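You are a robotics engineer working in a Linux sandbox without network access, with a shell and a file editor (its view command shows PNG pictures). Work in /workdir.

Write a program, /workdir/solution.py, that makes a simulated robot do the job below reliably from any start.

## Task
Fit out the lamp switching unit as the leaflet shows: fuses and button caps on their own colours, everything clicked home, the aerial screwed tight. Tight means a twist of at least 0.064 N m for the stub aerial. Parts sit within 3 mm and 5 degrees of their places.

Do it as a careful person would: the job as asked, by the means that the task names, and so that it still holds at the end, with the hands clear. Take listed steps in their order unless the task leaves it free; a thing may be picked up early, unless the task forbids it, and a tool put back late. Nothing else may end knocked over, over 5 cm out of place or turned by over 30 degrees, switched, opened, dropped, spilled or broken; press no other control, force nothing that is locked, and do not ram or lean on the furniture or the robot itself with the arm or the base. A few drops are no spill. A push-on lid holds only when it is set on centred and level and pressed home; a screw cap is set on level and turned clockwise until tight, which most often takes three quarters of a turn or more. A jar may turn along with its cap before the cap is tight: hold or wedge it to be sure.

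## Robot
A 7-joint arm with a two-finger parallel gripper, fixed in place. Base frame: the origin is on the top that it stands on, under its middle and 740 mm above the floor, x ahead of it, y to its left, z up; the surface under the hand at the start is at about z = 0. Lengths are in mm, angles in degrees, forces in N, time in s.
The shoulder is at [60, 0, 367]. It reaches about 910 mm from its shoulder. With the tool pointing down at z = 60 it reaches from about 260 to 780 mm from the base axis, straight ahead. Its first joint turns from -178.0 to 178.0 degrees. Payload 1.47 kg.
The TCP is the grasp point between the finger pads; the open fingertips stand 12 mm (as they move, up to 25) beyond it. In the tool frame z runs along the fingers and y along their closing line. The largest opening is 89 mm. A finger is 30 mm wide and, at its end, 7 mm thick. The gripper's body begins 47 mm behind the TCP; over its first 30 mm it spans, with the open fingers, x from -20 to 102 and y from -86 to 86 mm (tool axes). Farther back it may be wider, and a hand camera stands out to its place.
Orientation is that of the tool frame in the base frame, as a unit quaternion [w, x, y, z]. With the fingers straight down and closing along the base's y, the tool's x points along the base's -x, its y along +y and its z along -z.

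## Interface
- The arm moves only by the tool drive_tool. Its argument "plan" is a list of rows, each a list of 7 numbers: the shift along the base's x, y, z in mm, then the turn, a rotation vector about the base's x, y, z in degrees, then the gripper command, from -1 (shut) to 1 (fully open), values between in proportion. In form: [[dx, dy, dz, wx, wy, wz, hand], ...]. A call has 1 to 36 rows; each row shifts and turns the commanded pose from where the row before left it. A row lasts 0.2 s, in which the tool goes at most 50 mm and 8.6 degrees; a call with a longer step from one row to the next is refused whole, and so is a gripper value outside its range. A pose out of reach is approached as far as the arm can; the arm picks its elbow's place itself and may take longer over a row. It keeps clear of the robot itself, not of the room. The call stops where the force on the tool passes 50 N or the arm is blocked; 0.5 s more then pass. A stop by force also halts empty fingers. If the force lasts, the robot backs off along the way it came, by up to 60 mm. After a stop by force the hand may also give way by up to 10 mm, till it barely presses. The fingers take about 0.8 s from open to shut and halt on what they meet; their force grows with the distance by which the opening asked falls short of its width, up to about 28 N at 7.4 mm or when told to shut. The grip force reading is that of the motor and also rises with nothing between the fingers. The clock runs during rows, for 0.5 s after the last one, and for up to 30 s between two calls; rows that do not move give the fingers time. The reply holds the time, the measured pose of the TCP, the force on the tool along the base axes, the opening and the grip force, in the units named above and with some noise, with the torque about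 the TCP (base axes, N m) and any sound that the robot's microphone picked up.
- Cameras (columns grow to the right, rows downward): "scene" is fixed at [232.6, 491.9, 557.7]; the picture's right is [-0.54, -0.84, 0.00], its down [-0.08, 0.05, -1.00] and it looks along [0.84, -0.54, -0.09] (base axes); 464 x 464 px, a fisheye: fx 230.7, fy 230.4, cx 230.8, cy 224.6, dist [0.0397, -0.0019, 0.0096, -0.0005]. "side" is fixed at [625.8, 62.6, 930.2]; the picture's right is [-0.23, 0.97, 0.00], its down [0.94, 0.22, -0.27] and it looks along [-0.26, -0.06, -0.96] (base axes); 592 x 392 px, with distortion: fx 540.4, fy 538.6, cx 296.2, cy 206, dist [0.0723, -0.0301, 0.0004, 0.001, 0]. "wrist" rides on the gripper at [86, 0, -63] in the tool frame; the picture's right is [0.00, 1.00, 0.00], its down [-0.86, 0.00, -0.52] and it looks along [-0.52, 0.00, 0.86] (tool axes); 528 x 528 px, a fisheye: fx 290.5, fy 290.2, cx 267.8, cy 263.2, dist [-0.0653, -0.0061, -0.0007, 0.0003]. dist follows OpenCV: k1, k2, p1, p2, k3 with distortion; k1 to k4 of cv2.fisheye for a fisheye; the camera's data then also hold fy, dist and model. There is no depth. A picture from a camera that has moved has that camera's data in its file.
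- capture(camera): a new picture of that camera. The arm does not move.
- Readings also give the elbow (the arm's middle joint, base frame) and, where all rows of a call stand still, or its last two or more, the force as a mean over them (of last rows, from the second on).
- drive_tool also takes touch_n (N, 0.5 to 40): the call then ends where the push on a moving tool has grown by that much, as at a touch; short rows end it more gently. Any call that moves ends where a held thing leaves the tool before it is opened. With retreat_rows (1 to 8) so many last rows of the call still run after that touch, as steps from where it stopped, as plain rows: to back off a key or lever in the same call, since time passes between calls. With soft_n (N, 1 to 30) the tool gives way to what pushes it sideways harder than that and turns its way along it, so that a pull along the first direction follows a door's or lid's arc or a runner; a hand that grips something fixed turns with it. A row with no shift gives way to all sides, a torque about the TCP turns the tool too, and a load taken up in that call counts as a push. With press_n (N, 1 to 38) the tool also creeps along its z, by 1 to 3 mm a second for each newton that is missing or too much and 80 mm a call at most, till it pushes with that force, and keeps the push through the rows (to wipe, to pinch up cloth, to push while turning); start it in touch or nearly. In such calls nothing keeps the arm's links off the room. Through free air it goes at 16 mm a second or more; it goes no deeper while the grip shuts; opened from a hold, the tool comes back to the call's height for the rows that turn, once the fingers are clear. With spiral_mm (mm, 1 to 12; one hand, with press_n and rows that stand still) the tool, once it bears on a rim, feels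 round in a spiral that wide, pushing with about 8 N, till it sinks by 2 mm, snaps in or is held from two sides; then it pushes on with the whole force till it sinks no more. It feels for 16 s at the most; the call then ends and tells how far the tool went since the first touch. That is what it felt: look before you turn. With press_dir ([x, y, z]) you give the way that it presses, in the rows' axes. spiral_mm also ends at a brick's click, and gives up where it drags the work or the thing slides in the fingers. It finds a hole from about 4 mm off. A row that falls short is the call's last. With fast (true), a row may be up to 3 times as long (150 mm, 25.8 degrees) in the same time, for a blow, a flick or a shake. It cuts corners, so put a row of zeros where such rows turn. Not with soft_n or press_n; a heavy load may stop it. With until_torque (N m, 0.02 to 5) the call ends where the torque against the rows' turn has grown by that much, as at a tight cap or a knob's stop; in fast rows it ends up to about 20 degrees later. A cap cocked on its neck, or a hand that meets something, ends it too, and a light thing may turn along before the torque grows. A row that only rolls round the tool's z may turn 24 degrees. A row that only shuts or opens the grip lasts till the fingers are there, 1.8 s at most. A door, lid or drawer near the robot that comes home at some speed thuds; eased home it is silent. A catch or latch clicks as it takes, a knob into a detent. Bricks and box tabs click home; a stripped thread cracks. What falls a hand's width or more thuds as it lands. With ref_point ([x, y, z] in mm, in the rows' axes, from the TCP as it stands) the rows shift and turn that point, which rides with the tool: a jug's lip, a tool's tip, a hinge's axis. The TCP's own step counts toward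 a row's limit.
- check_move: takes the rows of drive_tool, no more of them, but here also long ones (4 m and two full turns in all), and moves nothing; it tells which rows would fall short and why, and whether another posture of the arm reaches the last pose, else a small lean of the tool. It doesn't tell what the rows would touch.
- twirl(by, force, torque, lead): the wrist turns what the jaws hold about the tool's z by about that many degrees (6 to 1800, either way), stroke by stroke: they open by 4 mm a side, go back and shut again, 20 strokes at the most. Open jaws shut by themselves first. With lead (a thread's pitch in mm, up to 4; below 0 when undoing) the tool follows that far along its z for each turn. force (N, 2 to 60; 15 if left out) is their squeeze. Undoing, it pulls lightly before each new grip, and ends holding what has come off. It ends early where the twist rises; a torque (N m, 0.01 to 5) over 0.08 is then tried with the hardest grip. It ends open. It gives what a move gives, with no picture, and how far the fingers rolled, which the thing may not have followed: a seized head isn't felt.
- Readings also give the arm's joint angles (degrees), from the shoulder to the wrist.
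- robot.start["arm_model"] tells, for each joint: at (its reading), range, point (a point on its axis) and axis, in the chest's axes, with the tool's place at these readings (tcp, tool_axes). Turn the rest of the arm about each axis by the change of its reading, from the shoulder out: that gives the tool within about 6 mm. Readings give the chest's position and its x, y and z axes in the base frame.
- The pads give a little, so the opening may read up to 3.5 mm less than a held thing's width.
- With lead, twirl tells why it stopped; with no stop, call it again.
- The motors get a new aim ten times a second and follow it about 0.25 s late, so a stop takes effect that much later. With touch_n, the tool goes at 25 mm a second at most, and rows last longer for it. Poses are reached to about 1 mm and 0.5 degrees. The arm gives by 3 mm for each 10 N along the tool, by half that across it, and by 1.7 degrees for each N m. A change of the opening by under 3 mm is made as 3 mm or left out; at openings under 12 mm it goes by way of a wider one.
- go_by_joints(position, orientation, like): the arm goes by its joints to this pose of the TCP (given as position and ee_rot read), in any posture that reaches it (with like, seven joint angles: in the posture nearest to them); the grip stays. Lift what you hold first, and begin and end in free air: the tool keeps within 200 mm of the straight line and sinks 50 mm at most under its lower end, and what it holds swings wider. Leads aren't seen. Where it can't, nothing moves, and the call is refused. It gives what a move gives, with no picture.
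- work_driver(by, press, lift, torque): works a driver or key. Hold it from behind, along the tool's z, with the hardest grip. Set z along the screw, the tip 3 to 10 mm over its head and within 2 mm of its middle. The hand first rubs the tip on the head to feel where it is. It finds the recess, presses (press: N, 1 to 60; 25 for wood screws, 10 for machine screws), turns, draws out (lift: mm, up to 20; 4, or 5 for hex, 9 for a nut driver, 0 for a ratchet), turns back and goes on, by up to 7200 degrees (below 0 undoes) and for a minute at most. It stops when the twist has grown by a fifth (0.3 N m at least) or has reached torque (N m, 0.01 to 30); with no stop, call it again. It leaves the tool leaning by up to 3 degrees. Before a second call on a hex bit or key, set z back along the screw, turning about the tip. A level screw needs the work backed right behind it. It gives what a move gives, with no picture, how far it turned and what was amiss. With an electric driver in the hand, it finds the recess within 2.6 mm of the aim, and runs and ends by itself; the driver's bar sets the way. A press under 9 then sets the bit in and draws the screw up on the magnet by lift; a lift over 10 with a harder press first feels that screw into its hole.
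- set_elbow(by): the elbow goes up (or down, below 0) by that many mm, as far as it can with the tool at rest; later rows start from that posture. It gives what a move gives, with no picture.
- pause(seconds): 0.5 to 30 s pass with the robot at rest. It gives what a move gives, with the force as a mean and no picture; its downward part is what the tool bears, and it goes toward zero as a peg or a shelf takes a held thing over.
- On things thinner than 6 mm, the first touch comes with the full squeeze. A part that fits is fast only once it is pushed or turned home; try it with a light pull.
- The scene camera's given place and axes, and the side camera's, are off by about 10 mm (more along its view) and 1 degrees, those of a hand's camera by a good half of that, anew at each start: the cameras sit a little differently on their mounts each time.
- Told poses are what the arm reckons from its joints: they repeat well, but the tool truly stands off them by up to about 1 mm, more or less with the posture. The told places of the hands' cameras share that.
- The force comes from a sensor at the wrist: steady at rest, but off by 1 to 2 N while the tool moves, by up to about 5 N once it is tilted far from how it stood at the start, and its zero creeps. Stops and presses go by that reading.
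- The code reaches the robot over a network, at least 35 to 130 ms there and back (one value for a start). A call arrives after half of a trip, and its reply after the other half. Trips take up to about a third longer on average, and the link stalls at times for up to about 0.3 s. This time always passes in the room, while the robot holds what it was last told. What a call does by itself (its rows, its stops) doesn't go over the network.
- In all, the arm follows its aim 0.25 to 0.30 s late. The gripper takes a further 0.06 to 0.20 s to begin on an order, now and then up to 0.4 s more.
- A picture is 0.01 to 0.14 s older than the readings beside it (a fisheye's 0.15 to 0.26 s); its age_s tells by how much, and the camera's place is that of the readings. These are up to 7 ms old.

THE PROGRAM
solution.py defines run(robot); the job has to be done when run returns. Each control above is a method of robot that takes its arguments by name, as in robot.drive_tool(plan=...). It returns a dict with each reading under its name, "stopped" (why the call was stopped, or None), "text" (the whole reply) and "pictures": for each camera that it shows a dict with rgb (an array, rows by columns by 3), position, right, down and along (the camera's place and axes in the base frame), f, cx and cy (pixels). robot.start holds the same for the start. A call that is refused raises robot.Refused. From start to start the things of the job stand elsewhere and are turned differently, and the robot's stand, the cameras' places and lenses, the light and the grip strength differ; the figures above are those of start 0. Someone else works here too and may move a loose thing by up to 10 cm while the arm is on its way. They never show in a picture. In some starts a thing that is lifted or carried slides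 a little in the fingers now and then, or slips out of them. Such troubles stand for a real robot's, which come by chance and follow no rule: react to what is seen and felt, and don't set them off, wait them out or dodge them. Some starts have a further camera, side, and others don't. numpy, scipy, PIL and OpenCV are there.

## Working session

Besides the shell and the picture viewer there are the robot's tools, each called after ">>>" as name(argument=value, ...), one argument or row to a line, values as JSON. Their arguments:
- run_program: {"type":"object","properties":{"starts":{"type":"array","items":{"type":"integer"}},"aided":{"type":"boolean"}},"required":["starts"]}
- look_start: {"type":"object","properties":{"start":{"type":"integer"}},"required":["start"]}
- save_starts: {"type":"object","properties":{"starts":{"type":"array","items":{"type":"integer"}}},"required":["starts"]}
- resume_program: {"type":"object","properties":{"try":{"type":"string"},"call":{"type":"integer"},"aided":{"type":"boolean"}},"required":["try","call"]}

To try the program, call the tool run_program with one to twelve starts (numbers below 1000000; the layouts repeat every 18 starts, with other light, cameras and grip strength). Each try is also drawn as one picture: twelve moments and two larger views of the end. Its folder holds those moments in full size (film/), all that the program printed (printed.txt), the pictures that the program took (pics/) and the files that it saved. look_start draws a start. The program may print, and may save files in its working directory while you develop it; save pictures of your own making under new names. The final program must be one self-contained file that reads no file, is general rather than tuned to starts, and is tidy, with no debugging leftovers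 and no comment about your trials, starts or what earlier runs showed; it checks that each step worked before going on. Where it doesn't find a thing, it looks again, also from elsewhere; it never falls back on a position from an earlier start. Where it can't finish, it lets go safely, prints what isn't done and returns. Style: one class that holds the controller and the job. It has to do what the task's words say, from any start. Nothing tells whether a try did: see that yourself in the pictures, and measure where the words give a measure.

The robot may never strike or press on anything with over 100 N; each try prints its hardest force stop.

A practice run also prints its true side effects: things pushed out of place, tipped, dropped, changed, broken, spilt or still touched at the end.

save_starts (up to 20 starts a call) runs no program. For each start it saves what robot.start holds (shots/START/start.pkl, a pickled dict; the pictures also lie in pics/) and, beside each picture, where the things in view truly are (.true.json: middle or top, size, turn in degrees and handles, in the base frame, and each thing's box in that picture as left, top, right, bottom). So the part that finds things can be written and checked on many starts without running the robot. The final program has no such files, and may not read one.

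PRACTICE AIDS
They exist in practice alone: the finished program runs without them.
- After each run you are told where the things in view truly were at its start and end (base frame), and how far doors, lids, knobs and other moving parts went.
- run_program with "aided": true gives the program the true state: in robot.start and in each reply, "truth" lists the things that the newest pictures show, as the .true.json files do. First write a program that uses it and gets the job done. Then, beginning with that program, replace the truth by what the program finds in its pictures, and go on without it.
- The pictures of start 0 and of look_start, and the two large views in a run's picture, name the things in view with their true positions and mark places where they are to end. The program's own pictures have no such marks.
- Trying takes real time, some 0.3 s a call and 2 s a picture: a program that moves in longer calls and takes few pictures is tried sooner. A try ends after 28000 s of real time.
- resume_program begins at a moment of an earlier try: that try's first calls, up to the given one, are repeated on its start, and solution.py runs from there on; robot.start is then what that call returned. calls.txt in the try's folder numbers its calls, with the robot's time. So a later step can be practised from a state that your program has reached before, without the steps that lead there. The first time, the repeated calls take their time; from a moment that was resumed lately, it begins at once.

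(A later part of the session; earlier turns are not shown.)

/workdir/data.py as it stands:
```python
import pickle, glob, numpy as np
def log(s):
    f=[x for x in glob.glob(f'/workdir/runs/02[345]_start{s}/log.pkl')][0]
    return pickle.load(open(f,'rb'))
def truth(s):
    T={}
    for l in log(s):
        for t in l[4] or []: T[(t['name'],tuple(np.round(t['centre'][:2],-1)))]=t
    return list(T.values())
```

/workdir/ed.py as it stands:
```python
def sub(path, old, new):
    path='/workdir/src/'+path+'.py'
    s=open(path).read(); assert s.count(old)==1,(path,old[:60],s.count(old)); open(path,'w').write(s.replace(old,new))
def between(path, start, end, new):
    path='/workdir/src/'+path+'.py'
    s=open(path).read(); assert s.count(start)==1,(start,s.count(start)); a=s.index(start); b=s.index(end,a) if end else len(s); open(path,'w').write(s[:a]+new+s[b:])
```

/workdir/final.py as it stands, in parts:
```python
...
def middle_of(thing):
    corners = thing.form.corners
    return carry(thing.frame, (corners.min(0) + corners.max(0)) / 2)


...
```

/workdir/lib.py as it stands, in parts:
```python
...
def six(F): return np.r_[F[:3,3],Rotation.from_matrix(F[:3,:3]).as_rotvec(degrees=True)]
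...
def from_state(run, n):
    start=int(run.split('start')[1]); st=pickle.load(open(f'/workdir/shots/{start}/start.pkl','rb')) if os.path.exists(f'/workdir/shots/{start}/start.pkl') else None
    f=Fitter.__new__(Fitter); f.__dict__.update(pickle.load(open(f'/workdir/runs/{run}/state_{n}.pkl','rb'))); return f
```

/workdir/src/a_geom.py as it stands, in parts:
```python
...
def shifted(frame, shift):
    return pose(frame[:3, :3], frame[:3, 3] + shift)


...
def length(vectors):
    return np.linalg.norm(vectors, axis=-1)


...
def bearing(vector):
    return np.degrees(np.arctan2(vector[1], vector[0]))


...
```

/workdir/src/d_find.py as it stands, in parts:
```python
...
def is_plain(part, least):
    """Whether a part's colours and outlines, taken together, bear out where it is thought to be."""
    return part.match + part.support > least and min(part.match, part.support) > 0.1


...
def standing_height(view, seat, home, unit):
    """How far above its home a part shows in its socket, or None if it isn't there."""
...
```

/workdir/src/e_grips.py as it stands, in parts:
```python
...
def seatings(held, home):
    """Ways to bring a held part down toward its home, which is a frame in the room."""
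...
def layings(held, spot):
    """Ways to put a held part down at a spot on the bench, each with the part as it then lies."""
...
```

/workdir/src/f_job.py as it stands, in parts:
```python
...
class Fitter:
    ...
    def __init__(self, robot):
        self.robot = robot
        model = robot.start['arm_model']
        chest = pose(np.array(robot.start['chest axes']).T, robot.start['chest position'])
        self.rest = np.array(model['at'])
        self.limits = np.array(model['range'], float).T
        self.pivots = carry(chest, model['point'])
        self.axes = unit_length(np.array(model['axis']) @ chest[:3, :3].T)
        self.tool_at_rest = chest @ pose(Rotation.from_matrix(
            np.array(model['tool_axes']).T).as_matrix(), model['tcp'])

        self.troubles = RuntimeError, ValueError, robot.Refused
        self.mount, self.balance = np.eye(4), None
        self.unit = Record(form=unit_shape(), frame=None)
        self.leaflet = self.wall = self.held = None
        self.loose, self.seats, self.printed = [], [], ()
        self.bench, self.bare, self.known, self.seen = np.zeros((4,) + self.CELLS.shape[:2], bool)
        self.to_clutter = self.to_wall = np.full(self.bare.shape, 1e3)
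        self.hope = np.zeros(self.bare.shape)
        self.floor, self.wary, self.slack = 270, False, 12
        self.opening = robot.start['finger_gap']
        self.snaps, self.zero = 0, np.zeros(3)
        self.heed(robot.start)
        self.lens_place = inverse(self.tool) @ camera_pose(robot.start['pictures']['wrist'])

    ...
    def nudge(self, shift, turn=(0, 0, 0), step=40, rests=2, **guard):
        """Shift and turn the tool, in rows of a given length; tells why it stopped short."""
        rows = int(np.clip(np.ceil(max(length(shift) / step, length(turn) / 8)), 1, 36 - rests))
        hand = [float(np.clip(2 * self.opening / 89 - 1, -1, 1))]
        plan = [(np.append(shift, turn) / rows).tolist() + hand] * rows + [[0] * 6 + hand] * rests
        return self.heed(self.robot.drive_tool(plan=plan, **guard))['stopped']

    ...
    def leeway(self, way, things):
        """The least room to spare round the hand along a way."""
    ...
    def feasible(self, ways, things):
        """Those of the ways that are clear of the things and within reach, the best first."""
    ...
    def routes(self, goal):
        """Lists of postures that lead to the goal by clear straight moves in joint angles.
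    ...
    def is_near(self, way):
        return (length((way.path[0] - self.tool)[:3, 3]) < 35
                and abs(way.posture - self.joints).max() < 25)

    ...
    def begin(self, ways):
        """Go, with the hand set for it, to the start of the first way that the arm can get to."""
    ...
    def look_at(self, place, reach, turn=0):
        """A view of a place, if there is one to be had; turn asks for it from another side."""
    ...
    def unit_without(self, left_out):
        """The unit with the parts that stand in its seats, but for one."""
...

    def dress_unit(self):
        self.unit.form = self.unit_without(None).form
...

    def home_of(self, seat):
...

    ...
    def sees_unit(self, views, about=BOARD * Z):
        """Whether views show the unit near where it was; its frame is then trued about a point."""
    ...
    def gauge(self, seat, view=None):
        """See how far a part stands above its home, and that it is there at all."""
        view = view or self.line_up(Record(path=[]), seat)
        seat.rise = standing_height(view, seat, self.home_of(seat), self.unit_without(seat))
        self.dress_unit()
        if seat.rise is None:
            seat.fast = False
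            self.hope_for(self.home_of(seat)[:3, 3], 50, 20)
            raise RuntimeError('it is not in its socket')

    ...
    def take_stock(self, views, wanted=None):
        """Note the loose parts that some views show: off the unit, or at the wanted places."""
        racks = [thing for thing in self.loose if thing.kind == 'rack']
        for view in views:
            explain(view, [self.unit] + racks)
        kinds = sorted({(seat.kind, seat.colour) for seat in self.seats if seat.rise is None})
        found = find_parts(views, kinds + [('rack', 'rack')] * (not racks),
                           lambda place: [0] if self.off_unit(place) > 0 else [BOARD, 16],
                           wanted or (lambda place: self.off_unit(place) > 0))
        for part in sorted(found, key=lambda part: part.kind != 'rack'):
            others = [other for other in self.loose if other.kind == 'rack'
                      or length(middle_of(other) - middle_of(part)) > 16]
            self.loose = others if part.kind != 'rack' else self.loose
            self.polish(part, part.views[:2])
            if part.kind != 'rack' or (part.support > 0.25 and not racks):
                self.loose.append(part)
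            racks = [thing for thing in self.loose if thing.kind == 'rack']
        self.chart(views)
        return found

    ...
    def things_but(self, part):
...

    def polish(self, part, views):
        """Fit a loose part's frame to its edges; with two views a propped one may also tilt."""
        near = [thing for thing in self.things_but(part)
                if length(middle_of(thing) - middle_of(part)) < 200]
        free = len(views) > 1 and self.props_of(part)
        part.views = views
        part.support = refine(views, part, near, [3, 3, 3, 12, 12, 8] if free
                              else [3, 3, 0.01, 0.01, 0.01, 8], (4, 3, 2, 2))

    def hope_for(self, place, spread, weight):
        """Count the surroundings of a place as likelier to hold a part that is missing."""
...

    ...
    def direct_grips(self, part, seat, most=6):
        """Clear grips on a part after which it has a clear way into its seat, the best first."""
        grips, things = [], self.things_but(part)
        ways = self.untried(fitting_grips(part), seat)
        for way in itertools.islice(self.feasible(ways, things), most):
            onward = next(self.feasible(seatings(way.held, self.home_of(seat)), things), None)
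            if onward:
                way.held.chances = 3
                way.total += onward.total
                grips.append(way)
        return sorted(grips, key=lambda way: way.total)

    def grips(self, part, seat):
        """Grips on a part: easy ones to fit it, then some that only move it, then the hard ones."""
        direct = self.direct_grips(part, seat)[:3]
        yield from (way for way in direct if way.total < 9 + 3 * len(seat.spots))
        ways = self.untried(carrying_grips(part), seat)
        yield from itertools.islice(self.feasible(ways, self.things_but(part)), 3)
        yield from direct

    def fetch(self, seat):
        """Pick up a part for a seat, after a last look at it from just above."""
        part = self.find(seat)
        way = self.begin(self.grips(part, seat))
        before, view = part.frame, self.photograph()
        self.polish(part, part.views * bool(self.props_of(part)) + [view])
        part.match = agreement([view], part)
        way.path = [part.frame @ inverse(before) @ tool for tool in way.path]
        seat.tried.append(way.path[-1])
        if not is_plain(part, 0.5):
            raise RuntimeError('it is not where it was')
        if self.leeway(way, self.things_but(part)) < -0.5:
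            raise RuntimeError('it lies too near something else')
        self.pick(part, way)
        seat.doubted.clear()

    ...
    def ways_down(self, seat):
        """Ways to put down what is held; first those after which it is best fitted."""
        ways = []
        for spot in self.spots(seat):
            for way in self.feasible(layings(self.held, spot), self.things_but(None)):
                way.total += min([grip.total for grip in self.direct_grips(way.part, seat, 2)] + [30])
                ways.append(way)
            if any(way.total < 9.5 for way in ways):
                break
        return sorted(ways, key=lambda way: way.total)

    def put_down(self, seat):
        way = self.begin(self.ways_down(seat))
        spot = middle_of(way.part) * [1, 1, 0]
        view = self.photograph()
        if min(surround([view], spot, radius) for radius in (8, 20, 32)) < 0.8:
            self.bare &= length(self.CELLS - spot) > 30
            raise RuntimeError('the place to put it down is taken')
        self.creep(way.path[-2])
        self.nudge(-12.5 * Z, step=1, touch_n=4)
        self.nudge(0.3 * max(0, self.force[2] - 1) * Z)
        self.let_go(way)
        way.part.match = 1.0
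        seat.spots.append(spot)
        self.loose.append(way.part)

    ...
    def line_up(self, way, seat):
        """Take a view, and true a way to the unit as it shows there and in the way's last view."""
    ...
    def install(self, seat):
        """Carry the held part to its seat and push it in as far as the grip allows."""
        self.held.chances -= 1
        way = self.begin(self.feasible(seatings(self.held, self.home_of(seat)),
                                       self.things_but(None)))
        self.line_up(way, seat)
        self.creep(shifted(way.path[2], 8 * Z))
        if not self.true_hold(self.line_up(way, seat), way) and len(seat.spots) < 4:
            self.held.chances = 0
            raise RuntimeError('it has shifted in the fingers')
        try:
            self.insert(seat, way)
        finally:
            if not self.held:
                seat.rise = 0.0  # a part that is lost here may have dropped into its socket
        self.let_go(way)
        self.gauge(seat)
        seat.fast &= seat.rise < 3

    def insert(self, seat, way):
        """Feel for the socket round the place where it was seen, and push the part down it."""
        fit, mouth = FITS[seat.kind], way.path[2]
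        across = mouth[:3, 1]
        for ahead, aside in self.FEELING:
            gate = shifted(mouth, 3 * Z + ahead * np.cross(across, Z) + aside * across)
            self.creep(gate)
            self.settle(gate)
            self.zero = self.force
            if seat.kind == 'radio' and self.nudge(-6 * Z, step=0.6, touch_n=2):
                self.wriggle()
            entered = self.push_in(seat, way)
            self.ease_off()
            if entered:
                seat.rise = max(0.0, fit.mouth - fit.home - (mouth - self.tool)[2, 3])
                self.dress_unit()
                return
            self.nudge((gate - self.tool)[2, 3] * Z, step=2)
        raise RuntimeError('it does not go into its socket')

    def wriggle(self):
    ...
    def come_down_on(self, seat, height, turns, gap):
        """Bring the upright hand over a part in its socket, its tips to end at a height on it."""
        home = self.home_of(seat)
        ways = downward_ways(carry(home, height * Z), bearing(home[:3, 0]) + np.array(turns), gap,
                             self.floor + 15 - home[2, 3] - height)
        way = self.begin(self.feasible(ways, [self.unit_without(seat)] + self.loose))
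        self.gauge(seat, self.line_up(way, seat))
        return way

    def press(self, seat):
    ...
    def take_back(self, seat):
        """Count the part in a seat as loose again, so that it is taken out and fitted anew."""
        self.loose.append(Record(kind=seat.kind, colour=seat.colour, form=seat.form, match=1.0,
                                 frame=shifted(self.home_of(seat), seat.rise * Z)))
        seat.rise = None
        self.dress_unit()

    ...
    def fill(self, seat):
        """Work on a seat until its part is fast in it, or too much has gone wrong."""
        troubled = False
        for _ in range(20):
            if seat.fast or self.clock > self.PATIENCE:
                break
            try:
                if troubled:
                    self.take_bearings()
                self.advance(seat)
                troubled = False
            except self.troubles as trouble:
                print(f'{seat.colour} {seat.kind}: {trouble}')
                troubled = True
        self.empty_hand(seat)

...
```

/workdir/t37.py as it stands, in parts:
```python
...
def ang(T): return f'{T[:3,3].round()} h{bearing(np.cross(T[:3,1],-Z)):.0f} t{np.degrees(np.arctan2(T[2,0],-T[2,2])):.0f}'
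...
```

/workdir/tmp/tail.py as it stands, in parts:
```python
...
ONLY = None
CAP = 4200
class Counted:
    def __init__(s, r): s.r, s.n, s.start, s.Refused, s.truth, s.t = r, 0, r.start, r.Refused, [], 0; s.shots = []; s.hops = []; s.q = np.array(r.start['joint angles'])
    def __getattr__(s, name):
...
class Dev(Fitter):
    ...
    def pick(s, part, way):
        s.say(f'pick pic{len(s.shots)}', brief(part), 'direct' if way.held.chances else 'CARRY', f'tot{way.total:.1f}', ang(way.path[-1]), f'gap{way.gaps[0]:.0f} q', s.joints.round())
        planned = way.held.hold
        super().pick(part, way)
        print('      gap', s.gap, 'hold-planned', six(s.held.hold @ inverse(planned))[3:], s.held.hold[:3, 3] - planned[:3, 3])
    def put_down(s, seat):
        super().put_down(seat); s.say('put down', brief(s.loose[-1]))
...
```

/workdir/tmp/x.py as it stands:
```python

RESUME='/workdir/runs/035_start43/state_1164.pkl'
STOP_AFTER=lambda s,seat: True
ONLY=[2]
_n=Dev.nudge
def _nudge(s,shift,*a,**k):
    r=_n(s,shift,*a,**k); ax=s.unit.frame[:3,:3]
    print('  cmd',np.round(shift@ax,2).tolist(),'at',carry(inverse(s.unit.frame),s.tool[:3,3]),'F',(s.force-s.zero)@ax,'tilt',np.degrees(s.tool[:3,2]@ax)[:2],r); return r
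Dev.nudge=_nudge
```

```bash
cd /workdir && python - <<'E'
from ed import *
sub('f_job','''        view = view or self.line_up(Record(path=[]), seat)
        seat.rise = standing_height(view, seat, self.home_of(seat), self.unit_without(seat))
        self.dress_unit()
        if seat.rise is None:
            seat.fast = False
            self.hope_for(self.home_of(seat)[:3, 3], 50, 20)
''','''        def height(view):
            return standing_height(view, seat, self.home_of(seat), self.unit_without(seat))

        place, rise = self.home_of(seat)[:3, 3], height(view or self.line_up(Record(path=[]), seat))
        if rise is None and (view := self.look_at(place, 190, bearing(self.tool[:3, 1])
                                                  - bearing(place))):
            rise = height(view) if self.sees_unit([view], seat.place) else None
        seat.rise = rise
        self.dress_unit()
        if rise is None:
            seat.fast = False
            self.hope_for(place, 50, 20)
''')
sub('f_job','''        self.gauge(seat, self.line_up(way, seat))
        return way
''','''        self.gauge(seat, self.line_up(way, seat))
        return way if self.is_near(way) else self.begin([way])
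''')
sub('f_job','''            self.nudge((gate - self.tool)[2, 3] * Z, step=2)
        raise''','''            self.nudge((gate - self.tool)[2, 3] * Z, step=2)
        self.held.chances = 0
        raise''')
sub('f_job','''    def polish(self, part, views):''','''    def obstacles(self, part=None):
        """What the hand keeps clear of; of the loose parts, only the plain ones unless it is bold."""
        return [thing for thing in self.things_but(part) if thing is self.unit
                or thing.kind == 'rack' or not self.bold and is_plain(thing, 0.5)]

    def polish(self, part, views):''')
sub('f_job',"grips, things = [], self.things_but(part)","grips, things = [], self.obstacles(part)")
sub('f_job',"self.feasible(ways, self.things_but(part)), 3)","self.feasible(ways, self.obstacles(part)), 3)")
sub('f_job',"self.leeway(way, self.things_but(part))","self.leeway(way, self.obstacles(part))")
sub('f_job',"layings(self.held, spot), self.things_but(None))","layings(self.held, spot), self.obstacles())")
sub('f_job','''        way = self.begin(self.feasible(seatings(self.held, self.home_of(seat)),
                                       self.things_but(None)))''','''        way = self.begin(self.feasible(seatings(self.held, self.home_of(seat)), self.obstacles()))''')
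sub('f_job',"[self.unit_without(seat)] + self.loose))","[self.unit_without(seat)] + self.obstacles()[1:]))")
sub('f_job',"        way.part.match = 1.0\n","        way.part.match = way.part.support = 1.0\n")
sub('f_job','''form=seat.form, match=1.0,
                                 frame=shifted(self.home_of(seat), seat.rise * Z)))''','''form=seat.form, match=1.0,
                                 support=1.0, frame=shifted(self.home_of(seat), seat.rise * Z)))''')
sub('f_job','''        for _ in range(20):
            if seat.fast or self.clock > self.PATIENCE:
                break
''','''        for step in range(20):
            if seat.fast or self.clock > self.PATIENCE:
                break
            self.bold = step % 10 > 5
''')
sub('f_job',"self.floor, self.wary, self.slack = 270, False, 12","self.floor, self.wary, self.bold, self.slack = 270, False, False, 12")
E
grep -n "things_but" src/f_job.py; cat t31.py | head -70
```

```text
537:        return [thing for thing in self.things_but(part)
541:    def things_but(self, part):
546:        return [thing for thing in self.things_but(part) if thing is self.unit
551:        near = [thing for thing in self.things_but(part)
605:        self.loose = self.things_but(guess)[1:]
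629:            explain(view, self.things_but(part))
634:        self.loose = self.things_but(part)[1:]
707:        self.held, self.loose = held, self.things_but(part)[1:]
# kinematic harness: planner + routes with vision stubs
from lib import *
import time, traceback
np.set_printoptions(precision=0,suppress=True)
class Fake:
    class Refused(Exception): pass
    def __init__(s,start): s.start=start; s.t=0; s.log=[]
    def reply(s,q,T):
        x,y,z,w=Rotation.from_matrix(T[:3,:3]).as_quat(); f=s.f
        s.log.append((q,T[:3,3],f.room(carry(T,f.outline_of_hand())).min() if hasattr(f,'gap') else 99))
        return {'ee_rot':[w,x,y,z],'position':T[:3,3],'joint angles':q,'finger_gap':f.grip_width if f.opening==0 else f.opening,'wrist_force':[0,0,0],'text':'','stopped':None,'time_s':s.t}
    def go_by_joints(s,position,orientation,like):
        q=np.array(like); s.t+=1.2+abs(q-s.f.joints).max()/40; s.f.nh+=1; return s.reply(q,s.f.chain(q[None])[0][0])
    def drive_tool(s,plan,**k):
        d=np.sum(plan,0); T=pose(spin(d[3:6])@s.f.tool[:3,:3],s.f.tool[:3,3]+d[:3]); q,ok=s.f.solve(T[None],s.f.joints[None],15); s.t+=.5+.2*len(plan)
        if length((s.f.chain(q)[0][0]-T)[:3,3])>2 or (q[0]<s.f.limits[0]).any() or (q[0]>s.f.limits[1]).any(): s.f.out.append(f'SHORT{s.f.joints}{d[:3]}'); q=s.f.joints[None]
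        return s.reply(q[0],s.f.chain(q)[0][0])
class Sim(Fitter):
    PATIENCE=900; nh=0; grip_width=0; fails=0
    def photograph(s): return Record(load=[])
    def find(s,seat):
        s.rise(); s.set_hand(60)
        part=[p for p in s.loose if (p.kind,p.colour)==(seat.kind,seat.colour)][-1]
        if not s.look_at(middle_of(part),175,0): s.out.append('NOLOOK')
        return part
    def fetch(s,seat):
        part=s.find(seat); way=s.begin(s.grips(part,seat)); seat.tried.append(way.path[-1]); s.grip_width=way.held.width
        s.creep(way.path[-1]); s.set_hand(0); s.held=way.held; s.loose=s.things_but(part)[1:]; s.nudge(12*Z)
        s.out.append(f'{seat.colour[0]}{seat.kind[:3]}'+('' if way.held.chances else '*C')+f':{way.total:.0f}'+(f'{way.posture}{middle_of(part)}' if way.total>9 else ''))
    def put_down(s,seat):
        way=s.begin(s.ways_down(seat)); s.creep(way.path[-1]); s.let_go(way); seat.spots.append(middle_of(way.part)*[1,1,0]); s.loose.append(way.part)
    def install(s,seat):
        s.held.chances-=1
        way=s.begin(s.feasible(seatings(s.held,s.home_of(seat)),s.things_but(None))); s.creep(way.path[-1]); s.let_go(way); seat.rise=way.short; s.dress_unit(); seat.fast=way.short==0
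    def line_up(s,way,seat): pass
    def gauge(s,seat,view=None): pass
    def press(s,seat):
        way=s.come_down_on(seat,seat.form.corners[:,2].max(),(90,270) if seat.kind=='fuse' else (0,90,180,270),0); s.grip_width=0; seat.rise=0; seat.fast=True; s.dress_unit(); s.out.append('P')
    def screw(s,seat):
        way=s.come_down_on(seat,15.5,range(0,360,30),26); seat.fast=True
    def take_bearings(s):
        if not s.look_at(s.unit.frame[:3,3],290,0): s.out.append('NOLOOK')
    def study(s):
        s.floor=270; side=1 if s.joints[6]>0 else -1; lf,s.leaflet=s.leaflet,None; tw,tc=s.to_wall,s.to_clutter; s.to_wall=s.to_clutter=tw*0+1e3
        for az in (-75,-40,-5,30,65):
            tool=pose(facing(az+side*155,0),400*toward(az)+325*Z)
            if not any(map(s.travel,s.feasible([Record(path=[tool],gaps=[s.gap],cost=0)],[]))): s.out.append(f'NOSURVEY{az}')
        s.leaflet,s.to_wall,s.to_clutter,s.floor=lf,tw,tc,130; s.robot.log.clear()
        for turn in (150,75,0,-90):
            if not s.look_at(s.unit.frame[:3,3],270,turn): s.out.append('NOLOOK')
        s.dress_unit()
    def travel(s,way):
        t=time.time(); ok=super().travel(way); s.slow=max(getattr(s,'slow',0),time.time()-t)
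        if not ok: s.robot.t+=40; s.out.append(f'noroute{s.joints}->{way.posture}')
        return ok
def make(n):
    st=pickle.load(open(f'shots/{n}/start.pkl','rb')); r=Fake(st); f=Sim(r); r.f=f; old=pickle.load(open(f'tmp/lay{n}.pkl','rb'))
    for k in 'unit leaflet printed loose bench bare known seen to_wall to_clutter'.split(): setattr(f,k,old[k])
    f.to_wall=10*cv2.distanceTransform(np.uint8(~((f.to_wall<0)&(length(f.CELLS)>510))),cv2.DIST_L2,5).clip(0,100)-5
    f.leaflet.form=LEAFLET; f.seats=seats_of(*f.printed); f.out=[]; return f
if __name__=='__main__':
  for n in map(int,sys.argv[1:]):
    f=make(n); t=time.time()
    try: f.work()
    except Exception: print(traceback.format_exc())
    Q=np.array([l[0] for l in f.robot.log])
    print(n,f'cpu{time.time()-t:.0f} slow{f.slow:.1f} sim{f.robot.t:.0f} hops{f.nh} J2min{Q[:,1].min():.0f} zmax{max(l[1][2] for l in f.robot.log):.0f} room{min(l[2] for l in f.robot.log):.0f}',' '.join(f.out),flush=True)
```

```bash
cd /workdir && python - <<'E'
from ed import *
sub('f_job',"sorted(found, key=lambda part: part.kind != 'rack')","sorted(found, key=lambda part: (part.kind != 'rack', -part.match))")
E
sed -i 's/f.__dict__.update(pickle.load(open(f.\/workdir\/runs\/{run}\/state_{n}.pkl.,.rb.))); return f/f.__dict__.update(dict(bold=False)); &/' lib.py; tail -3 lib.py | cut -c1-250
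ls runs/035_start38 | grep state | sed 's/state_//;s/.pkl//' | sort -n | tr '\n' ' '; python - <<'E'
from lib import *
from t37 import *
import time
f=from_state('035_start38',332); seat=f.seats[3]
for p in f.loose: p.support=getattr(p,'support',1)
part=max([p for p in f.loose if (p.kind,p.colour)==(seat.kind,seat.colour)],key=lambda p:p.match); print(middle_of(part), part.frame[2,:3])
t=time.time()
for w in itertools.islice(f.grips(part,seat),6): print(ang(w.path[-1]),round(w.total,1),w.held.chances,w.posture.round(), bool(next(f.routes(w.posture),None)))
print(time.time()-t)
E
```

```text
def from_state(run, n):
    start=int(run.split('start')[1]); st=pickle.load(open(f'/workdir/shots/{start}/start.pkl','rb')) if os.path.exists(f'/workdir/shots/{start}/start.pkl') else None
    f=Fitter.__new__(Fitter); f.__dict__.update(dict(bold=False)); f.__dict__.update(pickle.load(open(f'/workdir/runs/{run}/state_{n}.pkl','rb'))); return f
22 39 48 68 104 124 132 150 190 206 215 233 270 303 325 332 336 340 344 348 352 356 360 364 368 372 376 380 384 388 392 396 400 402 420 448 462 490 495 499 503 507 511 515 519 523 527 531 535 539 543 547 551 555 559 563 567 [113.62 -93.5    6.5 ] [-0.  0.  1.]
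[ 130. -100.   26.] h159 t60 7.7 0 [ -5.  45. -25. 111.   7.  87. 163.] True
[128. -99.  26.] h159 t60 7.8 0 [ -5.  45. -25. 112.   7.  86. 163.] True
[126. -98.  26.] h159 t60 8.2 0 [ -5.  45. -25. 112.   7.  86. 163.] True
13.503653526306152
```

```bash
cd /workdir && sed -i 's/s.things_but(None))); s.creep(way.path\[-1\]); s.let_go(way); seat.rise/s.obstacles())); s.creep(way.path[-1]); s.let_go(way); seat.rise/; s/s.loose.append(way.part)$/way.part.match=way.part.support=1; s.loose.append(way.part)/' t31.py && (python t31.py 0 1 2 3 4 5 6 7 8 > tmp/a.txt & python t31.py 9 10 11 12 13 14 15 16 17 > tmp/b.txt; wait; cat tmp/a.txt tmp/b.txt | cut -c1-420)
```

```text
Traceback (most recent call last):
  File "/workdir/t31.py", line 64, in <module>
    try: f.work()
         ~~~~~~^^
  File "f_job", line 987, in work
  File "f_job", line 955, in fill
  File "f_job", line 941, in advance
  File "/workdir/t31.py", line 27, in fetch
    part=s.find(seat); way=s.begin(s.grips(part,seat)); seat.tried.append(way.path[-1]); s.grip_width=way.held.width
                           ~~~~~~~^^^^^^^^^^^^^^^^^^^^
  File "f_job", line 321, in begin
  File "f_job", line 665, in grips
  File "f_job", line 653, in direct_grips
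  File "f_job", line 547, in obstacles
  File "d_find", line 105, in is_plain
AttributeError: 'types.SimpleNamespace' object has no attribute 'support'

0 cpu1 slow0.0 sim40 hops14 J2min-17 zmax283 room99 
Traceback (most recent call last):
  File "/workdir/t31.py", line 64, in <module>
    try: f.work()
         ~~~~~~^^
  File "f_job", line 987, in work
  File "f_job", line 955, in fill
  File "f_job", line 941, in advance
  File "/workdir/t31.py", line 27, in fetch
    part=s.find(seat); way=s.begin(s.grips(part,seat)); seat.tried.append(way.path[-1]); s.grip_width=way.held.width
                           ~~~~~~~^^^^^^^^^^^^^^^^^^^^
  File "f_job", line 321, in begin
  File "f_job", line 665, in grips
  File "f_job", line 653, in direct_grips
  File "f_job", line 547, in obstacles
  File "d_find", line 105, in is_plain
AttributeError: 'types.SimpleNamespace' object has no attribute 'support'

1 cpu1 slow0.3 sim36 hops12 J2min-7 zmax264 room56 
Traceback (most recent call last):
  File "/workdir/t31.py", line 64, in <module>
    try: f.work()
         ~~~~~~^^
  File "f_job", line 987, in work
  File "f_job", line 955, in fill
  File "f_job", line 941, in advance
  File "/workdir/t31.py", line 27, in fetch
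    part=s.find(seat); way=s.begin(s.grips(part,seat)); seat.tried.append(way.path[-1]); s.grip_width=way.held.width
                           ~~~~~~~^^^^^^^^^^^^^^^^^^^^
  File "f_job", line 321, in begin
  File "f_job", line 665, in grips
  File "f_job", line 653, in direct_grips
  File "f_job", line 547, in obstacles
  File "d_find", line 105, in is_plain
AttributeError: 'types.SimpleNamespace' object has no attribute 'support'

2 cpu1 slow0.1 sim38 hops12 J2min-14 zmax217 room86 
Traceback (most recent call last):
  File "/workdir/t31.py", line 64, in <module>
    try: f.work()
         ~~~~~~^^
  File "f_job", line 987, in work
  File "f_job", line 955, in fill
  File "f_job", line 941, in advance
  File "/workdir/t31.py", line 27, in fetch
    part=s.find(seat); way=s.begin(s.grips(part,seat)); seat.tried.append(way.path[-1]); s.grip_width=way.held.width
                           ~~~~~~~^^^^^^^^^^^^^^^^^^^^
  File "f_job", line 321, in begin
  File "f_job", line 665, in grips
  File "f_job", line 653, in direct_grips
  File "f_job", line 547, in obstacles
  File "d_find", line 105, in is_plain
AttributeError: 'types.SimpleNamespace' object has no attribute 'support'

3 cpu1 slow0.3 sim42 hops15 J2min-20 zmax273 room37 
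Traceback (most recent call last):
  File "/workdir/t31.py", line 64, in <module>
    try: f.work()
         ~~~~~~^^
  File "f_job", line 987, in work
  File "f_job", line 955, in fill
  File "f_job", line 941, in advance
  File "/workdir/t31.py", line 27, in fetch
    part=s.find(seat); way=s.begin(s.grips(part,seat)); seat.tried.append(way.path[-1]); s.grip_width=way.held.width
                           ~~~~~~~^^^^^^^^^^^^^^^^^^^^
  File "f_job", line 321, in begin
  File "f_job", line 665, in grips
  File "f_job", line 653, in direct_grips
  File "f_job", line 547, in obstacles
  File "d_find", line 105, in is_plain
AttributeError: 'types.SimpleNamespace' object has no attribute 'support'

4 cpu1 slow0.1 sim41 hops15 J2min-17 zmax286 room20 
Traceback (most recent call last):
  File "/workdir/t31.py", line 64, in <module>
    try: f.work()
         ~~~~~~^^
  File "f_job", line 987, in work
  File "f_job", line 955, in fill
  File "f_job", line 941, in advance
  File "/workdir/t31.py", line 27, in fetch
    part=s.find(seat); way=s.begin(s.grips(part,seat)); seat.tried.append(way.path[-1]); s.grip_width=way.held.width
                           ~~~~~~~^^^^^^^^^^^^^^^^^^^^
  File "f_job", line 321, in begin
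  File "f_job", line 665, in grips
  File "f_job", line 653, in direct_grips
  File "f_job", line 547, in obstacles
  File "d_find", line 105, in is_plain
AttributeError: 'types.SimpleNamespace' object has no attribute 'support'

5 cpu1 slow0.6 sim40 hops14 J2min-30 zmax304 room29 
Traceback (most recent call last):
  File "/workdir/t31.py", line 64, in <module>
    try: f.work()
         ~~~~~~^^
  File "f_job", line 987, in work
  File "f_job", line 955, in fill
  File "f_job", line 941, in advance
  File "/workdir/t31.py", line 27, in fetch
    part=s.find(seat); way=s.begin(s.grips(part,seat)); seat.tried.append(way.path[-1]); s.grip_width=way.held.width
                           ~~~~~~~^^^^^^^^^^^^^^^^^^^^
  File "f_job", line 321, in begin
  File "f_job", line 665, in grips
  File "f_job", line 653, in direct_grips
  File "f_job", line 547, in obstacles
  File "d_find", line 105, in is_plain
AttributeError: 'types.SimpleNamespace' object has no attribute 'support'

6 cpu1 slow0.4 sim42 hops15 J2min-21 zmax302 room29 
Traceback (most recent call last):
  File "/workdir/t31.py", line 64, in <module>
    try: f.work()
         ~~~~~~^^
  File "f_job", line 987, in work
  File "f_job", line 955, in fill
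  File "f_job", line 941, in advance
  File "/workdir/t31.py", line 27, in fetch
    part=s.find(seat); way=s.begin(s.grips(part,seat)); seat.tried.append(way.path[-1]); s.grip_width=way.held.width
                           ~~~~~~~^^^^^^^^^^^^^^^^^^^^
  File "f_job", line 321, in begin
  File "f_job", line 665, in grips
  File "f_job", line 653, in direct_grips
  File "f_job", line 547, in obstacles
  File "d_find", line 105, in is_plain
AttributeError: 'types.SimpleNamespace' object has no attribute 'support'

7 cpu1 slow0.3 sim41 hops15 J2min-21 zmax302 room33 
Traceback (most recent call last):
  File "/workdir/t31.py", line 64, in <module>
    try: f.work()
         ~~~~~~^^
  File "f_job", line 987, in work
  File "f_job", line 955, in fill
  File "f_job", line 941, in advance
  File "/workdir/t31.py", line 27, in fetch
    part=s.find(seat); way=s.begin(s.grips(part,seat)); seat.tried.append(way.path[-1]); s.grip_width=way.held.width
                           ~~~~~~~^^^^^^^^^^^^^^^^^^^^
  File "f_job", line 321, in begin
  File "f_job", line 665, in grips
  File "f_job", line 653, in direct_grips
  File "f_job", line 547, in obstacles
  File "d_find", line 105, in is_plain
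AttributeError: 'types.SimpleNamespace' object has no attribute 'support'

8 cpu1 slow0.3 sim41 hops14 J2min-23 zmax240 room63 
Traceback (most recent call last):
  File "/workdir/t31.py", line 64, in <module>
    try: f.work()
         ~~~~~~^^
  File "f_job", line 987, in work
  File "f_job", line 955, in fill
  File "f_job", line 941, in advance
  File "/workdir/t31.py", line 27, in fetch
    part=s.find(seat); way=s.begin(s.grips(part,seat)); seat.tried.append(way.path[-1]); s.grip_width=way.held.width
                           ~~~~~~~^^^^^^^^^^^^^^^^^^^^
  File "f_job", line 321, in begin
  File "f_job", line 665, in grips
  File "f_job", line 653, in direct_grips
  File "f_job", line 547, in obstacles
  File "d_find", line 105, in is_plain
AttributeError: 'types.SimpleNamespace' object has no attribute 'support'

9 cpu2 slow0.7 sim49 hops17 J2min-21 zmax302 room41 
Traceback (most recent call last):
  File "/workdir/t31.py", line 64, in <module>
    try: f.work()
         ~~~~~~^^
  File "f_job", line 987, in work
  File "f_job", line 955, in fill
  File "f_job", line 941, in advance
  File "/workdir/t31.py", line 27, in fetch
    part=s.find(seat); way=s.begin(s.grips(part,seat)); seat.tried.append(way.path[-1]); s.grip_width=way.held.width
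                           ~~~~~~~^^^^^^^^^^^^^^^^^^^^
  File "f_job", line 321, in begin
  File "f_job", line 665, in grips
  File "f_job", line 653, in direct_grips
  File "f_job", line 547, in obstacles
  File "d_find", line 105, in is_plain
AttributeError: 'types.SimpleNamespace' object has no attribute 'support'

10 cpu1 slow0.0 sim39 hops13 J2min-12 zmax285 room77 
Traceback (most recent call last):
  File "/workdir/t31.py", line 64, in <module>
    try: f.work()
         ~~~~~~^^
  File "f_job", line 987, in work
  File "f_job", line 955, in fill
  File "f_job", line 941, in advance
  File "/workdir/t31.py", line 27, in fetch
    part=s.find(seat); way=s.begin(s.grips(part,seat)); seat.tried.append(way.path[-1]); s.grip_width=way.held.width
                           ~~~~~~~^^^^^^^^^^^^^^^^^^^^
  File "f_job", line 321, in begin
  File "f_job", line 665, in grips
  File "f_job", line 653, in direct_grips
  File "f_job", line 547, in obstacles
  File "d_find", line 105, in is_plain
AttributeError: 'types.SimpleNamespace' object has no attribute 'support'

11 cpu1 slow0.0 sim48 hops17 J2min-17 zmax282 room91 
Traceback (most recent call last):
  File "/workdir/t31.py", line 64, in <module>
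    try: f.work()
         ~~~~~~^^
  File "f_job", line 987, in work
  File "f_job", line 955, in fill
  File "f_job", line 941, in advance
  File "/workdir/t31.py", line 27, in fetch
    part=s.find(seat); way=s.begin(s.grips(part,seat)); seat.tried.append(way.path[-1]); s.grip_width=way.held.width
                           ~~~~~~~^^^^^^^^^^^^^^^^^^^^
  File "f_job", line 321, in begin
  File "f_job", line 665, in grips
  File "f_job", line 653, in direct_grips
  File "f_job", line 547, in obstacles
  File "d_find", line 105, in is_plain
AttributeError: 'types.SimpleNamespace' object has no attribute 'support'

12 cpu1 slow0.3 sim39 hops13 J2min-26 zmax300 room55 
Traceback (most recent call last):
  File "/workdir/t31.py", line 64, in <module>
    try: f.work()
         ~~~~~~^^
  File "f_job", line 987, in work
  File "f_job", line 955, in fill
  File "f_job", line 941, in advance
  File "/workdir/t31.py", line 27, in fetch
    part=s.find(seat); way=s.begin(s.grips(part,seat)); seat.tried.append(way.path[-1]); s.grip_width=way.held.width
                           ~~~~~~~^^^^^^^^^^^^^^^^^^^^
  File "f_job", line 321, in begin
  File "f_job", line 665, in grips
  File "f_job", line 653, in direct_grips
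  File "f_job", line 547, in obstacles
  File "d_find", line 105, in is_plain
AttributeError: 'types.SimpleNamespace' object has no attribute 'support'

13 cpu1 slow0.1 sim37 hops12 J2min-15 zmax275 room61 
Traceback (most recent call last):
  File "/workdir/t31.py", line 64, in <module>
    try: f.work()
         ~~~~~~^^
  File "f_job", line 987, in work
  File "f_job", line 955, in fill
  File "f_job", line 941, in advance
  File "/workdir/t31.py", line 27, in fetch
    part=s.find(seat); way=s.begin(s.grips(part,seat)); seat.tried.append(way.path[-1]); s.grip_width=way.held.width
                           ~~~~~~~^^^^^^^^^^^^^^^^^^^^
  File "f_job", line 321, in begin
  File "f_job", line 665, in grips
  File "f_job", line 653, in direct_grips
  File "f_job", line 547, in obstacles
  File "d_find", line 105, in is_plain
AttributeError: 'types.SimpleNamespace' object has no attribute 'support'

14 cpu1 slow0.0 sim41 hops14 J2min-13 zmax242 room76 
Traceback (most recent call last):
  File "/workdir/t31.py", line 64, in <module>
    try: f.work()
         ~~~~~~^^
  File "f_job", line 987, in work
  File "f_job", line 955, in fill
  File "f_job", line 941, in advance
  File "/workdir/t31.py", line 27, in fetch
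    part=s.find(seat); way=s.begin(s.grips(part,seat)); seat.tried.append(way.path[-1]); s.grip_width=way.held.width
                           ~~~~~~~^^^^^^^^^^^^^^^^^^^^
  File "f_job", line 321, in begin
  File "f_job", line 665, in grips
  File "f_job", line 653, in direct_grips
  File "f_job", line 547, in obstacles
  File "d_find", line 105, in is_plain
AttributeError: 'types.SimpleNamespace' object has no attribute 'support'

15 cpu1 slow0.0 sim40 hops15 J2min-14 zmax283 room109 
Traceback (most recent call last):
  File "/workdir/t31.py", line 64, in <module>
    try: f.work()
         ~~~~~~^^
  File "f_job", line 987, in work
  File "f_job", line 955, in fill
  File "f_job", line 941, in advance
  File "/workdir/t31.py", line 27, in fetch
    part=s.find(seat); way=s.begin(s.grips(part,seat)); seat.tried.append(way.path[-1]); s.grip_width=way.held.width
                           ~~~~~~~^^^^^^^^^^^^^^^^^^^^
  File "f_job", line 321, in begin
  File "f_job", line 665, in grips
  File "f_job", line 653, in direct_grips
  File "f_job", line 547, in obstacles
  File "d_find", line 105, in is_plain
AttributeError: 'types.SimpleNamespace' object has no attribute 'support'

16 cpu1 slow0.3 sim37 hops12 J2min-30 zmax241 room70 
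Traceback (most recent call last):
  File "/workdir/t31.py", line 64, in <module>
    try: f.work()
         ~~~~~~^^
  File "f_job", line 987, in work
  File "f_job", line 955, in fill
  File "f_job", line 941, in advance
  File "/workdir/t31.py", line 27, in fetch
    part=s.find(seat); way=s.begin(s.grips(part,seat)); seat.tried.append(way.path[-1]); s.grip_width=way.held.width
                           ~~~~~~~^^^^^^^^^^^^^^^^^^^^
  File "f_job", line 321, in begin
  File "f_job", line 665, in grips
  File "f_job", line 653, in direct_grips
  File "f_job", line 547, in obstacles
  File "d_find", line 105, in is_plain
AttributeError: 'types.SimpleNamespace' object has no attribute 'support'

17 cpu1 slow0.1 sim38 hops12 J2min-13 zmax235 room66 
```

```bash
cd /workdir && sed -i 's/    f.leaflet.form=LEAFLET; f.seats/    for p in f.loose: p.support=p.match=1\n    f.leaflet.form=LEAFLET; f.seats/' t31.py && (python t31.py 0 1 2 3 4 5 6 7 8 > tmp/a.txt 2>&1 & python t31.py 9 10 11 12 13 14 15 16 17 > tmp/b.txt 2>&1; wait; cat tmp/a.txt tmp/b.txt | cut -c1-330 | head -30)
python - <<'E'
from ed import *
sub('dev_tail','''        super().pick(part, way)
''','''        s.trace = []; s.aim = way.path[-1]
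        try: super().pick(part, way)
        finally:
            if not s.held or VERBOSE: print('      trace', ' '.join(s.trace))
            s.trace = None
''')
sub('dev_tail','''    def put_down(s, seat):''','''    trace = None
    def nudge(s, *a, **k):
        try: return super().nudge(*a, **k)
        finally:
            if s.trace is not None and length((s.tool - s.aim)[:3, 3]) < 9: s.trace.append(f'{(s.tool - s.aim)[:3, 3]}g{s.gap:.1f}F{s.force.round()}'.replace('  ', ' ').replace('[ ', '['))
    def put_down(s, seat):''')
sub('dev_tail','CAP = 4200\n','CAP = 4200\nVERBOSE = False\n')
E
printf 'ONLY = [0, 1, 2]\nVERBOSE = True\nCAP = 1500\n' > tmp/x.py; cat src/dev_tail.py tmp/x.py > tmp/tail.py; ./build.sh tmp/tail.py
```

```text
0 cpu47 slow0.4 sim401 hops93 J2min-22 zmax341 room18 pfus:4 rfus*C:1 rfus:3 yfus*C:1 yfus:3 bcap:2 wcap:3 ocap:2 brel:2 brel:4 brel*C:3 brel:3 rrad*C:-1 rrad:3 baer:2
1 cpu54 slow0.5 sim458 hops111 J2min-7 zmax468 room9 pfus*C:1 pfus:4 rfus*C:4 rfus:4 yfus*C:4 yfus:4 bcap:1 wcap:1 ocap:1 brel*C:3 brel:3 brel*C:-0 brel:1 brel*C:3 brel:1 rrad:7 baer:3
2 cpu46 slow0.7 sim449 hops123 J2min-18 zmax262 room9 pfus*C:1 pfus:6 rfus*C:1 rfus:7 yfus*C:2 yfus:7 bcap:3 wcap:3 ocap:2 brel:4 brel:6 SHORT[ 83.  47. -45. 162. -52.  20. 174.][ 0.  0. 49.] brel*C:2 brel:1 rrad:3 baer:3
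3 cpu53 slow1.3 sim425 hops110 J2min-20 zmax324 room8 pfus*C:7 pfus:5 rfus:4 yfus*C:1 yfus:4 bcap:2 wcap:1 ocap:2 brel:5 brel*C:2 brel:3 brel:6 rrad:5 baer*C:0 baer:3
4 cpu63 slow2.2 sim621 hops126 J2min-17 zmax442 room11 pfus:7 rfus:7 yfus*C:1 yfus:5 bcap:2 wcap:6 ocap:3 brel*C:4 noroute[  -3.    3.   25.  160. -161.    7.  -17.]->[-29.  49.   0. 100. -76.  70. 147.] noroute[  -3.    3.   25.  160. -161.    7.  -17.]->[ -75.   57.   -0.   83.   63.   81. -142.] noroute[  -3.    3.   25.  160
5 cpu45 slow0.6 sim405 hops101 J2min-30 zmax401 room21 pfus:4 rfus*C:6 rfus:4 yfus*C:1 yfus:4 bcap:2 wcap:1 ocap:3 brel:4 brel*C:2 brel:4 brel*C:-1 brel:1 rrad:3 baer:3
6 cpu42 slow0.7 sim433 hops115 J2min-21 zmax430 room4 pfus*C:1 pfus:4 rfus*C:4 rfus:4 yfus*C:1 yfus:4 bcap:1 wcap:1 ocap:1 brel:4 brel:3 brel:3 rrad:3 baer*C:1 baer:2
7 cpu53 slow2.1 sim490 hops141 J2min-21 zmax443 room9 pfus*C:3 pfus:3 rfus*C:6 rfus:3 yfus*C:2 yfus:4 bcap:1 wcap:3 ocap:2 brel:3 brel*C:2 brel:3 brel:3 rrad:4 baer*C:1 baer:3
8 cpu48 slow1.2 sim446 hops117 J2min-23 zmax436 room7 pfus:4 rfus*C:1 rfus:5 yfus*C:3 yfus:5 bcap:2 wcap:2 ocap:2 brel*C:0 brel:1 brel:4 brel*C:2 brel:3 rrad:4 baer*C:2 baer:4
9 cpu51 slow1.3 sim444 hops122 J2min-21 zmax409 room11 pfus*C:1 pfus:4 rfus*C:7 rfus:4 yfus*C:1 yfus:4 bcap:2 wcap:1 ocap:2 brel:4 brel:4 brel:3 rrad:7 baer*C:3 baer:3
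10 cpu39 slow0.8 sim428 hops109 J2min-12 zmax446 room9 pfus*C:1 pfus:5 rfus*C:2 rfus:5 yfus*C:3 yfus:4 bcap:2 wcap:3 ocap:2 brel:5 brel:4 brel*C:3 brel:3 rrad:3 baer:3
11 cpu59 slow0.6 sim443 hops99 J2min-17 zmax423 room11 pfus*C:2 pfus:3 rfus*C:2 rfus:3 yfus:5 bcap:1 wcap:1 ocap:2 brel*C:0 brel:2 brel*C:-0 brel:2 brel*C:2 brel:1 rrad:3 baer*C:1 baer:2
12 cpu33 slow0.4 sim394 hops98 J2min-26 zmax304 room16 pfus*C:1 pfus:4 rfus:5 yfus*C:1 yfus:4 bcap:1 wcap:5 ocap:1 brel*C:2 brel:3 brel:6 brel:5 rrad:2 baer:3
13 cpu39 slow0.7 sim399 hops100 J2min-15 zmax396 room7 pfus*C:1 pfus:4 rfus:3 yfus*C:4 yfus:4 bcap:3 wcap:1 ocap:2 brel:5 brel:4 brel:4 rrad:3 baer*C:2 baer:3
14 cpu33 slow0.5 sim397 hops103 J2min-15 zmax418 room4 pfus:5 rfus*C:8 rfus:4 yfus*C:3 yfus:5 bcap:1 wcap:1 ocap:3 brel*C:0 brel:1 brel:3 brel:3 rrad:6 baer:4
15 cpu46 slow1.2 sim406 hops105 J2min-17 zmax382 room36 pfus:3 rfus*C:1 rfus:4 yfus*C:4 yfus:4 bcap:2 wcap:4 ocap:3 brel:6 brel*C:1 brel:1 brel:4 rrad:3 baer:3
16 cpu54 slow0.6 sim447 hops112 J2min-30 zmax449 room19 pfus*C:1 pfus:4 rfus*C:1 rfus:4 yfus:4 bcap:2 wcap:1 ocap:3 brel:4 brel*C:2 brel:3 brel*C:-0 brel:1 rrad:7 baer*C:1 baer:3
17 cpu40 slow2.2 sim412 hops104 J2min-13 zmax462 room22 pfus*C:5 pfus:4 rfus*C:1 rfus:4 yfus:3 bcap:2 wcap:1 ocap:1 brel:3 brel:3 brel:3 rrad:3 baer*C:1 baer:3
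```

```bash
cd /workdir && grep '^4 ' tmp/a.txt | sed 's/  */ /g' | cut -c1-1500; python - <<'E'
import pickle
from lib import *
old=pickle.load(open('tmp/lay4.pkl','rb'))
print([(p.kind,middle_of(p).round().tolist()) for p in old['loose']], six(old['leaflet'].frame), six(old['unit'].frame))
E
```

```text
4 cpu63 slow2.2 sim621 hops126 J2min-17 zmax442 room11 pfus:7 rfus:7 yfus*C:1 yfus:5 bcap:2 wcap:6 ocap:3 brel*C:4 noroute[ -3. 3. 25. 160. -161. 7. -17.]->[-29. 49. 0. 100. -76. 70. 147.] noroute[ -3. 3. 25. 160. -161. 7. -17.]->[ -75. 57. -0. 83. 63. 81. -142.] noroute[ -3. 3. 25. 160. -161. 7. -17.]->[-29. 72. -0. 56. -52. 97. 137.] noroute[ -3. 3. 25. 160. -161. 7. -17.]->[ -72. 42. 0. 114. 95. 61. -153.] brel:1 brel*C:3 brel:1 brel:3 rrad:6 baer*C:1 baer:2
[('relay', [352.0, -24.0, 10.0]), ('relay', [388.0, -175.0, 10.0]), ('relay', [329.0, 131.0, 11.0]), ('fuse', [545.0, -502.0, 3.0]), ('fuse', [460.0, -158.0, 3.0]), ('fuse', [334.0, -435.0, 3.0]), ('cap', [309.0, -66.0, 6.0]), ('cap', [218.0, -11.0, 6.0]), ('cap', [198.0, -136.0, 6.0]), ('radio', [562.0, -592.0, 6.0]), ('aerial', [425.0, -373.0, 6.0]), ('rack', [584.0, -402.0, 7.0])] [542. -25.   0.   0.   0. -46.] [ 275.24 -315.03   -0.     -0.     -0.   -135.72]
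```

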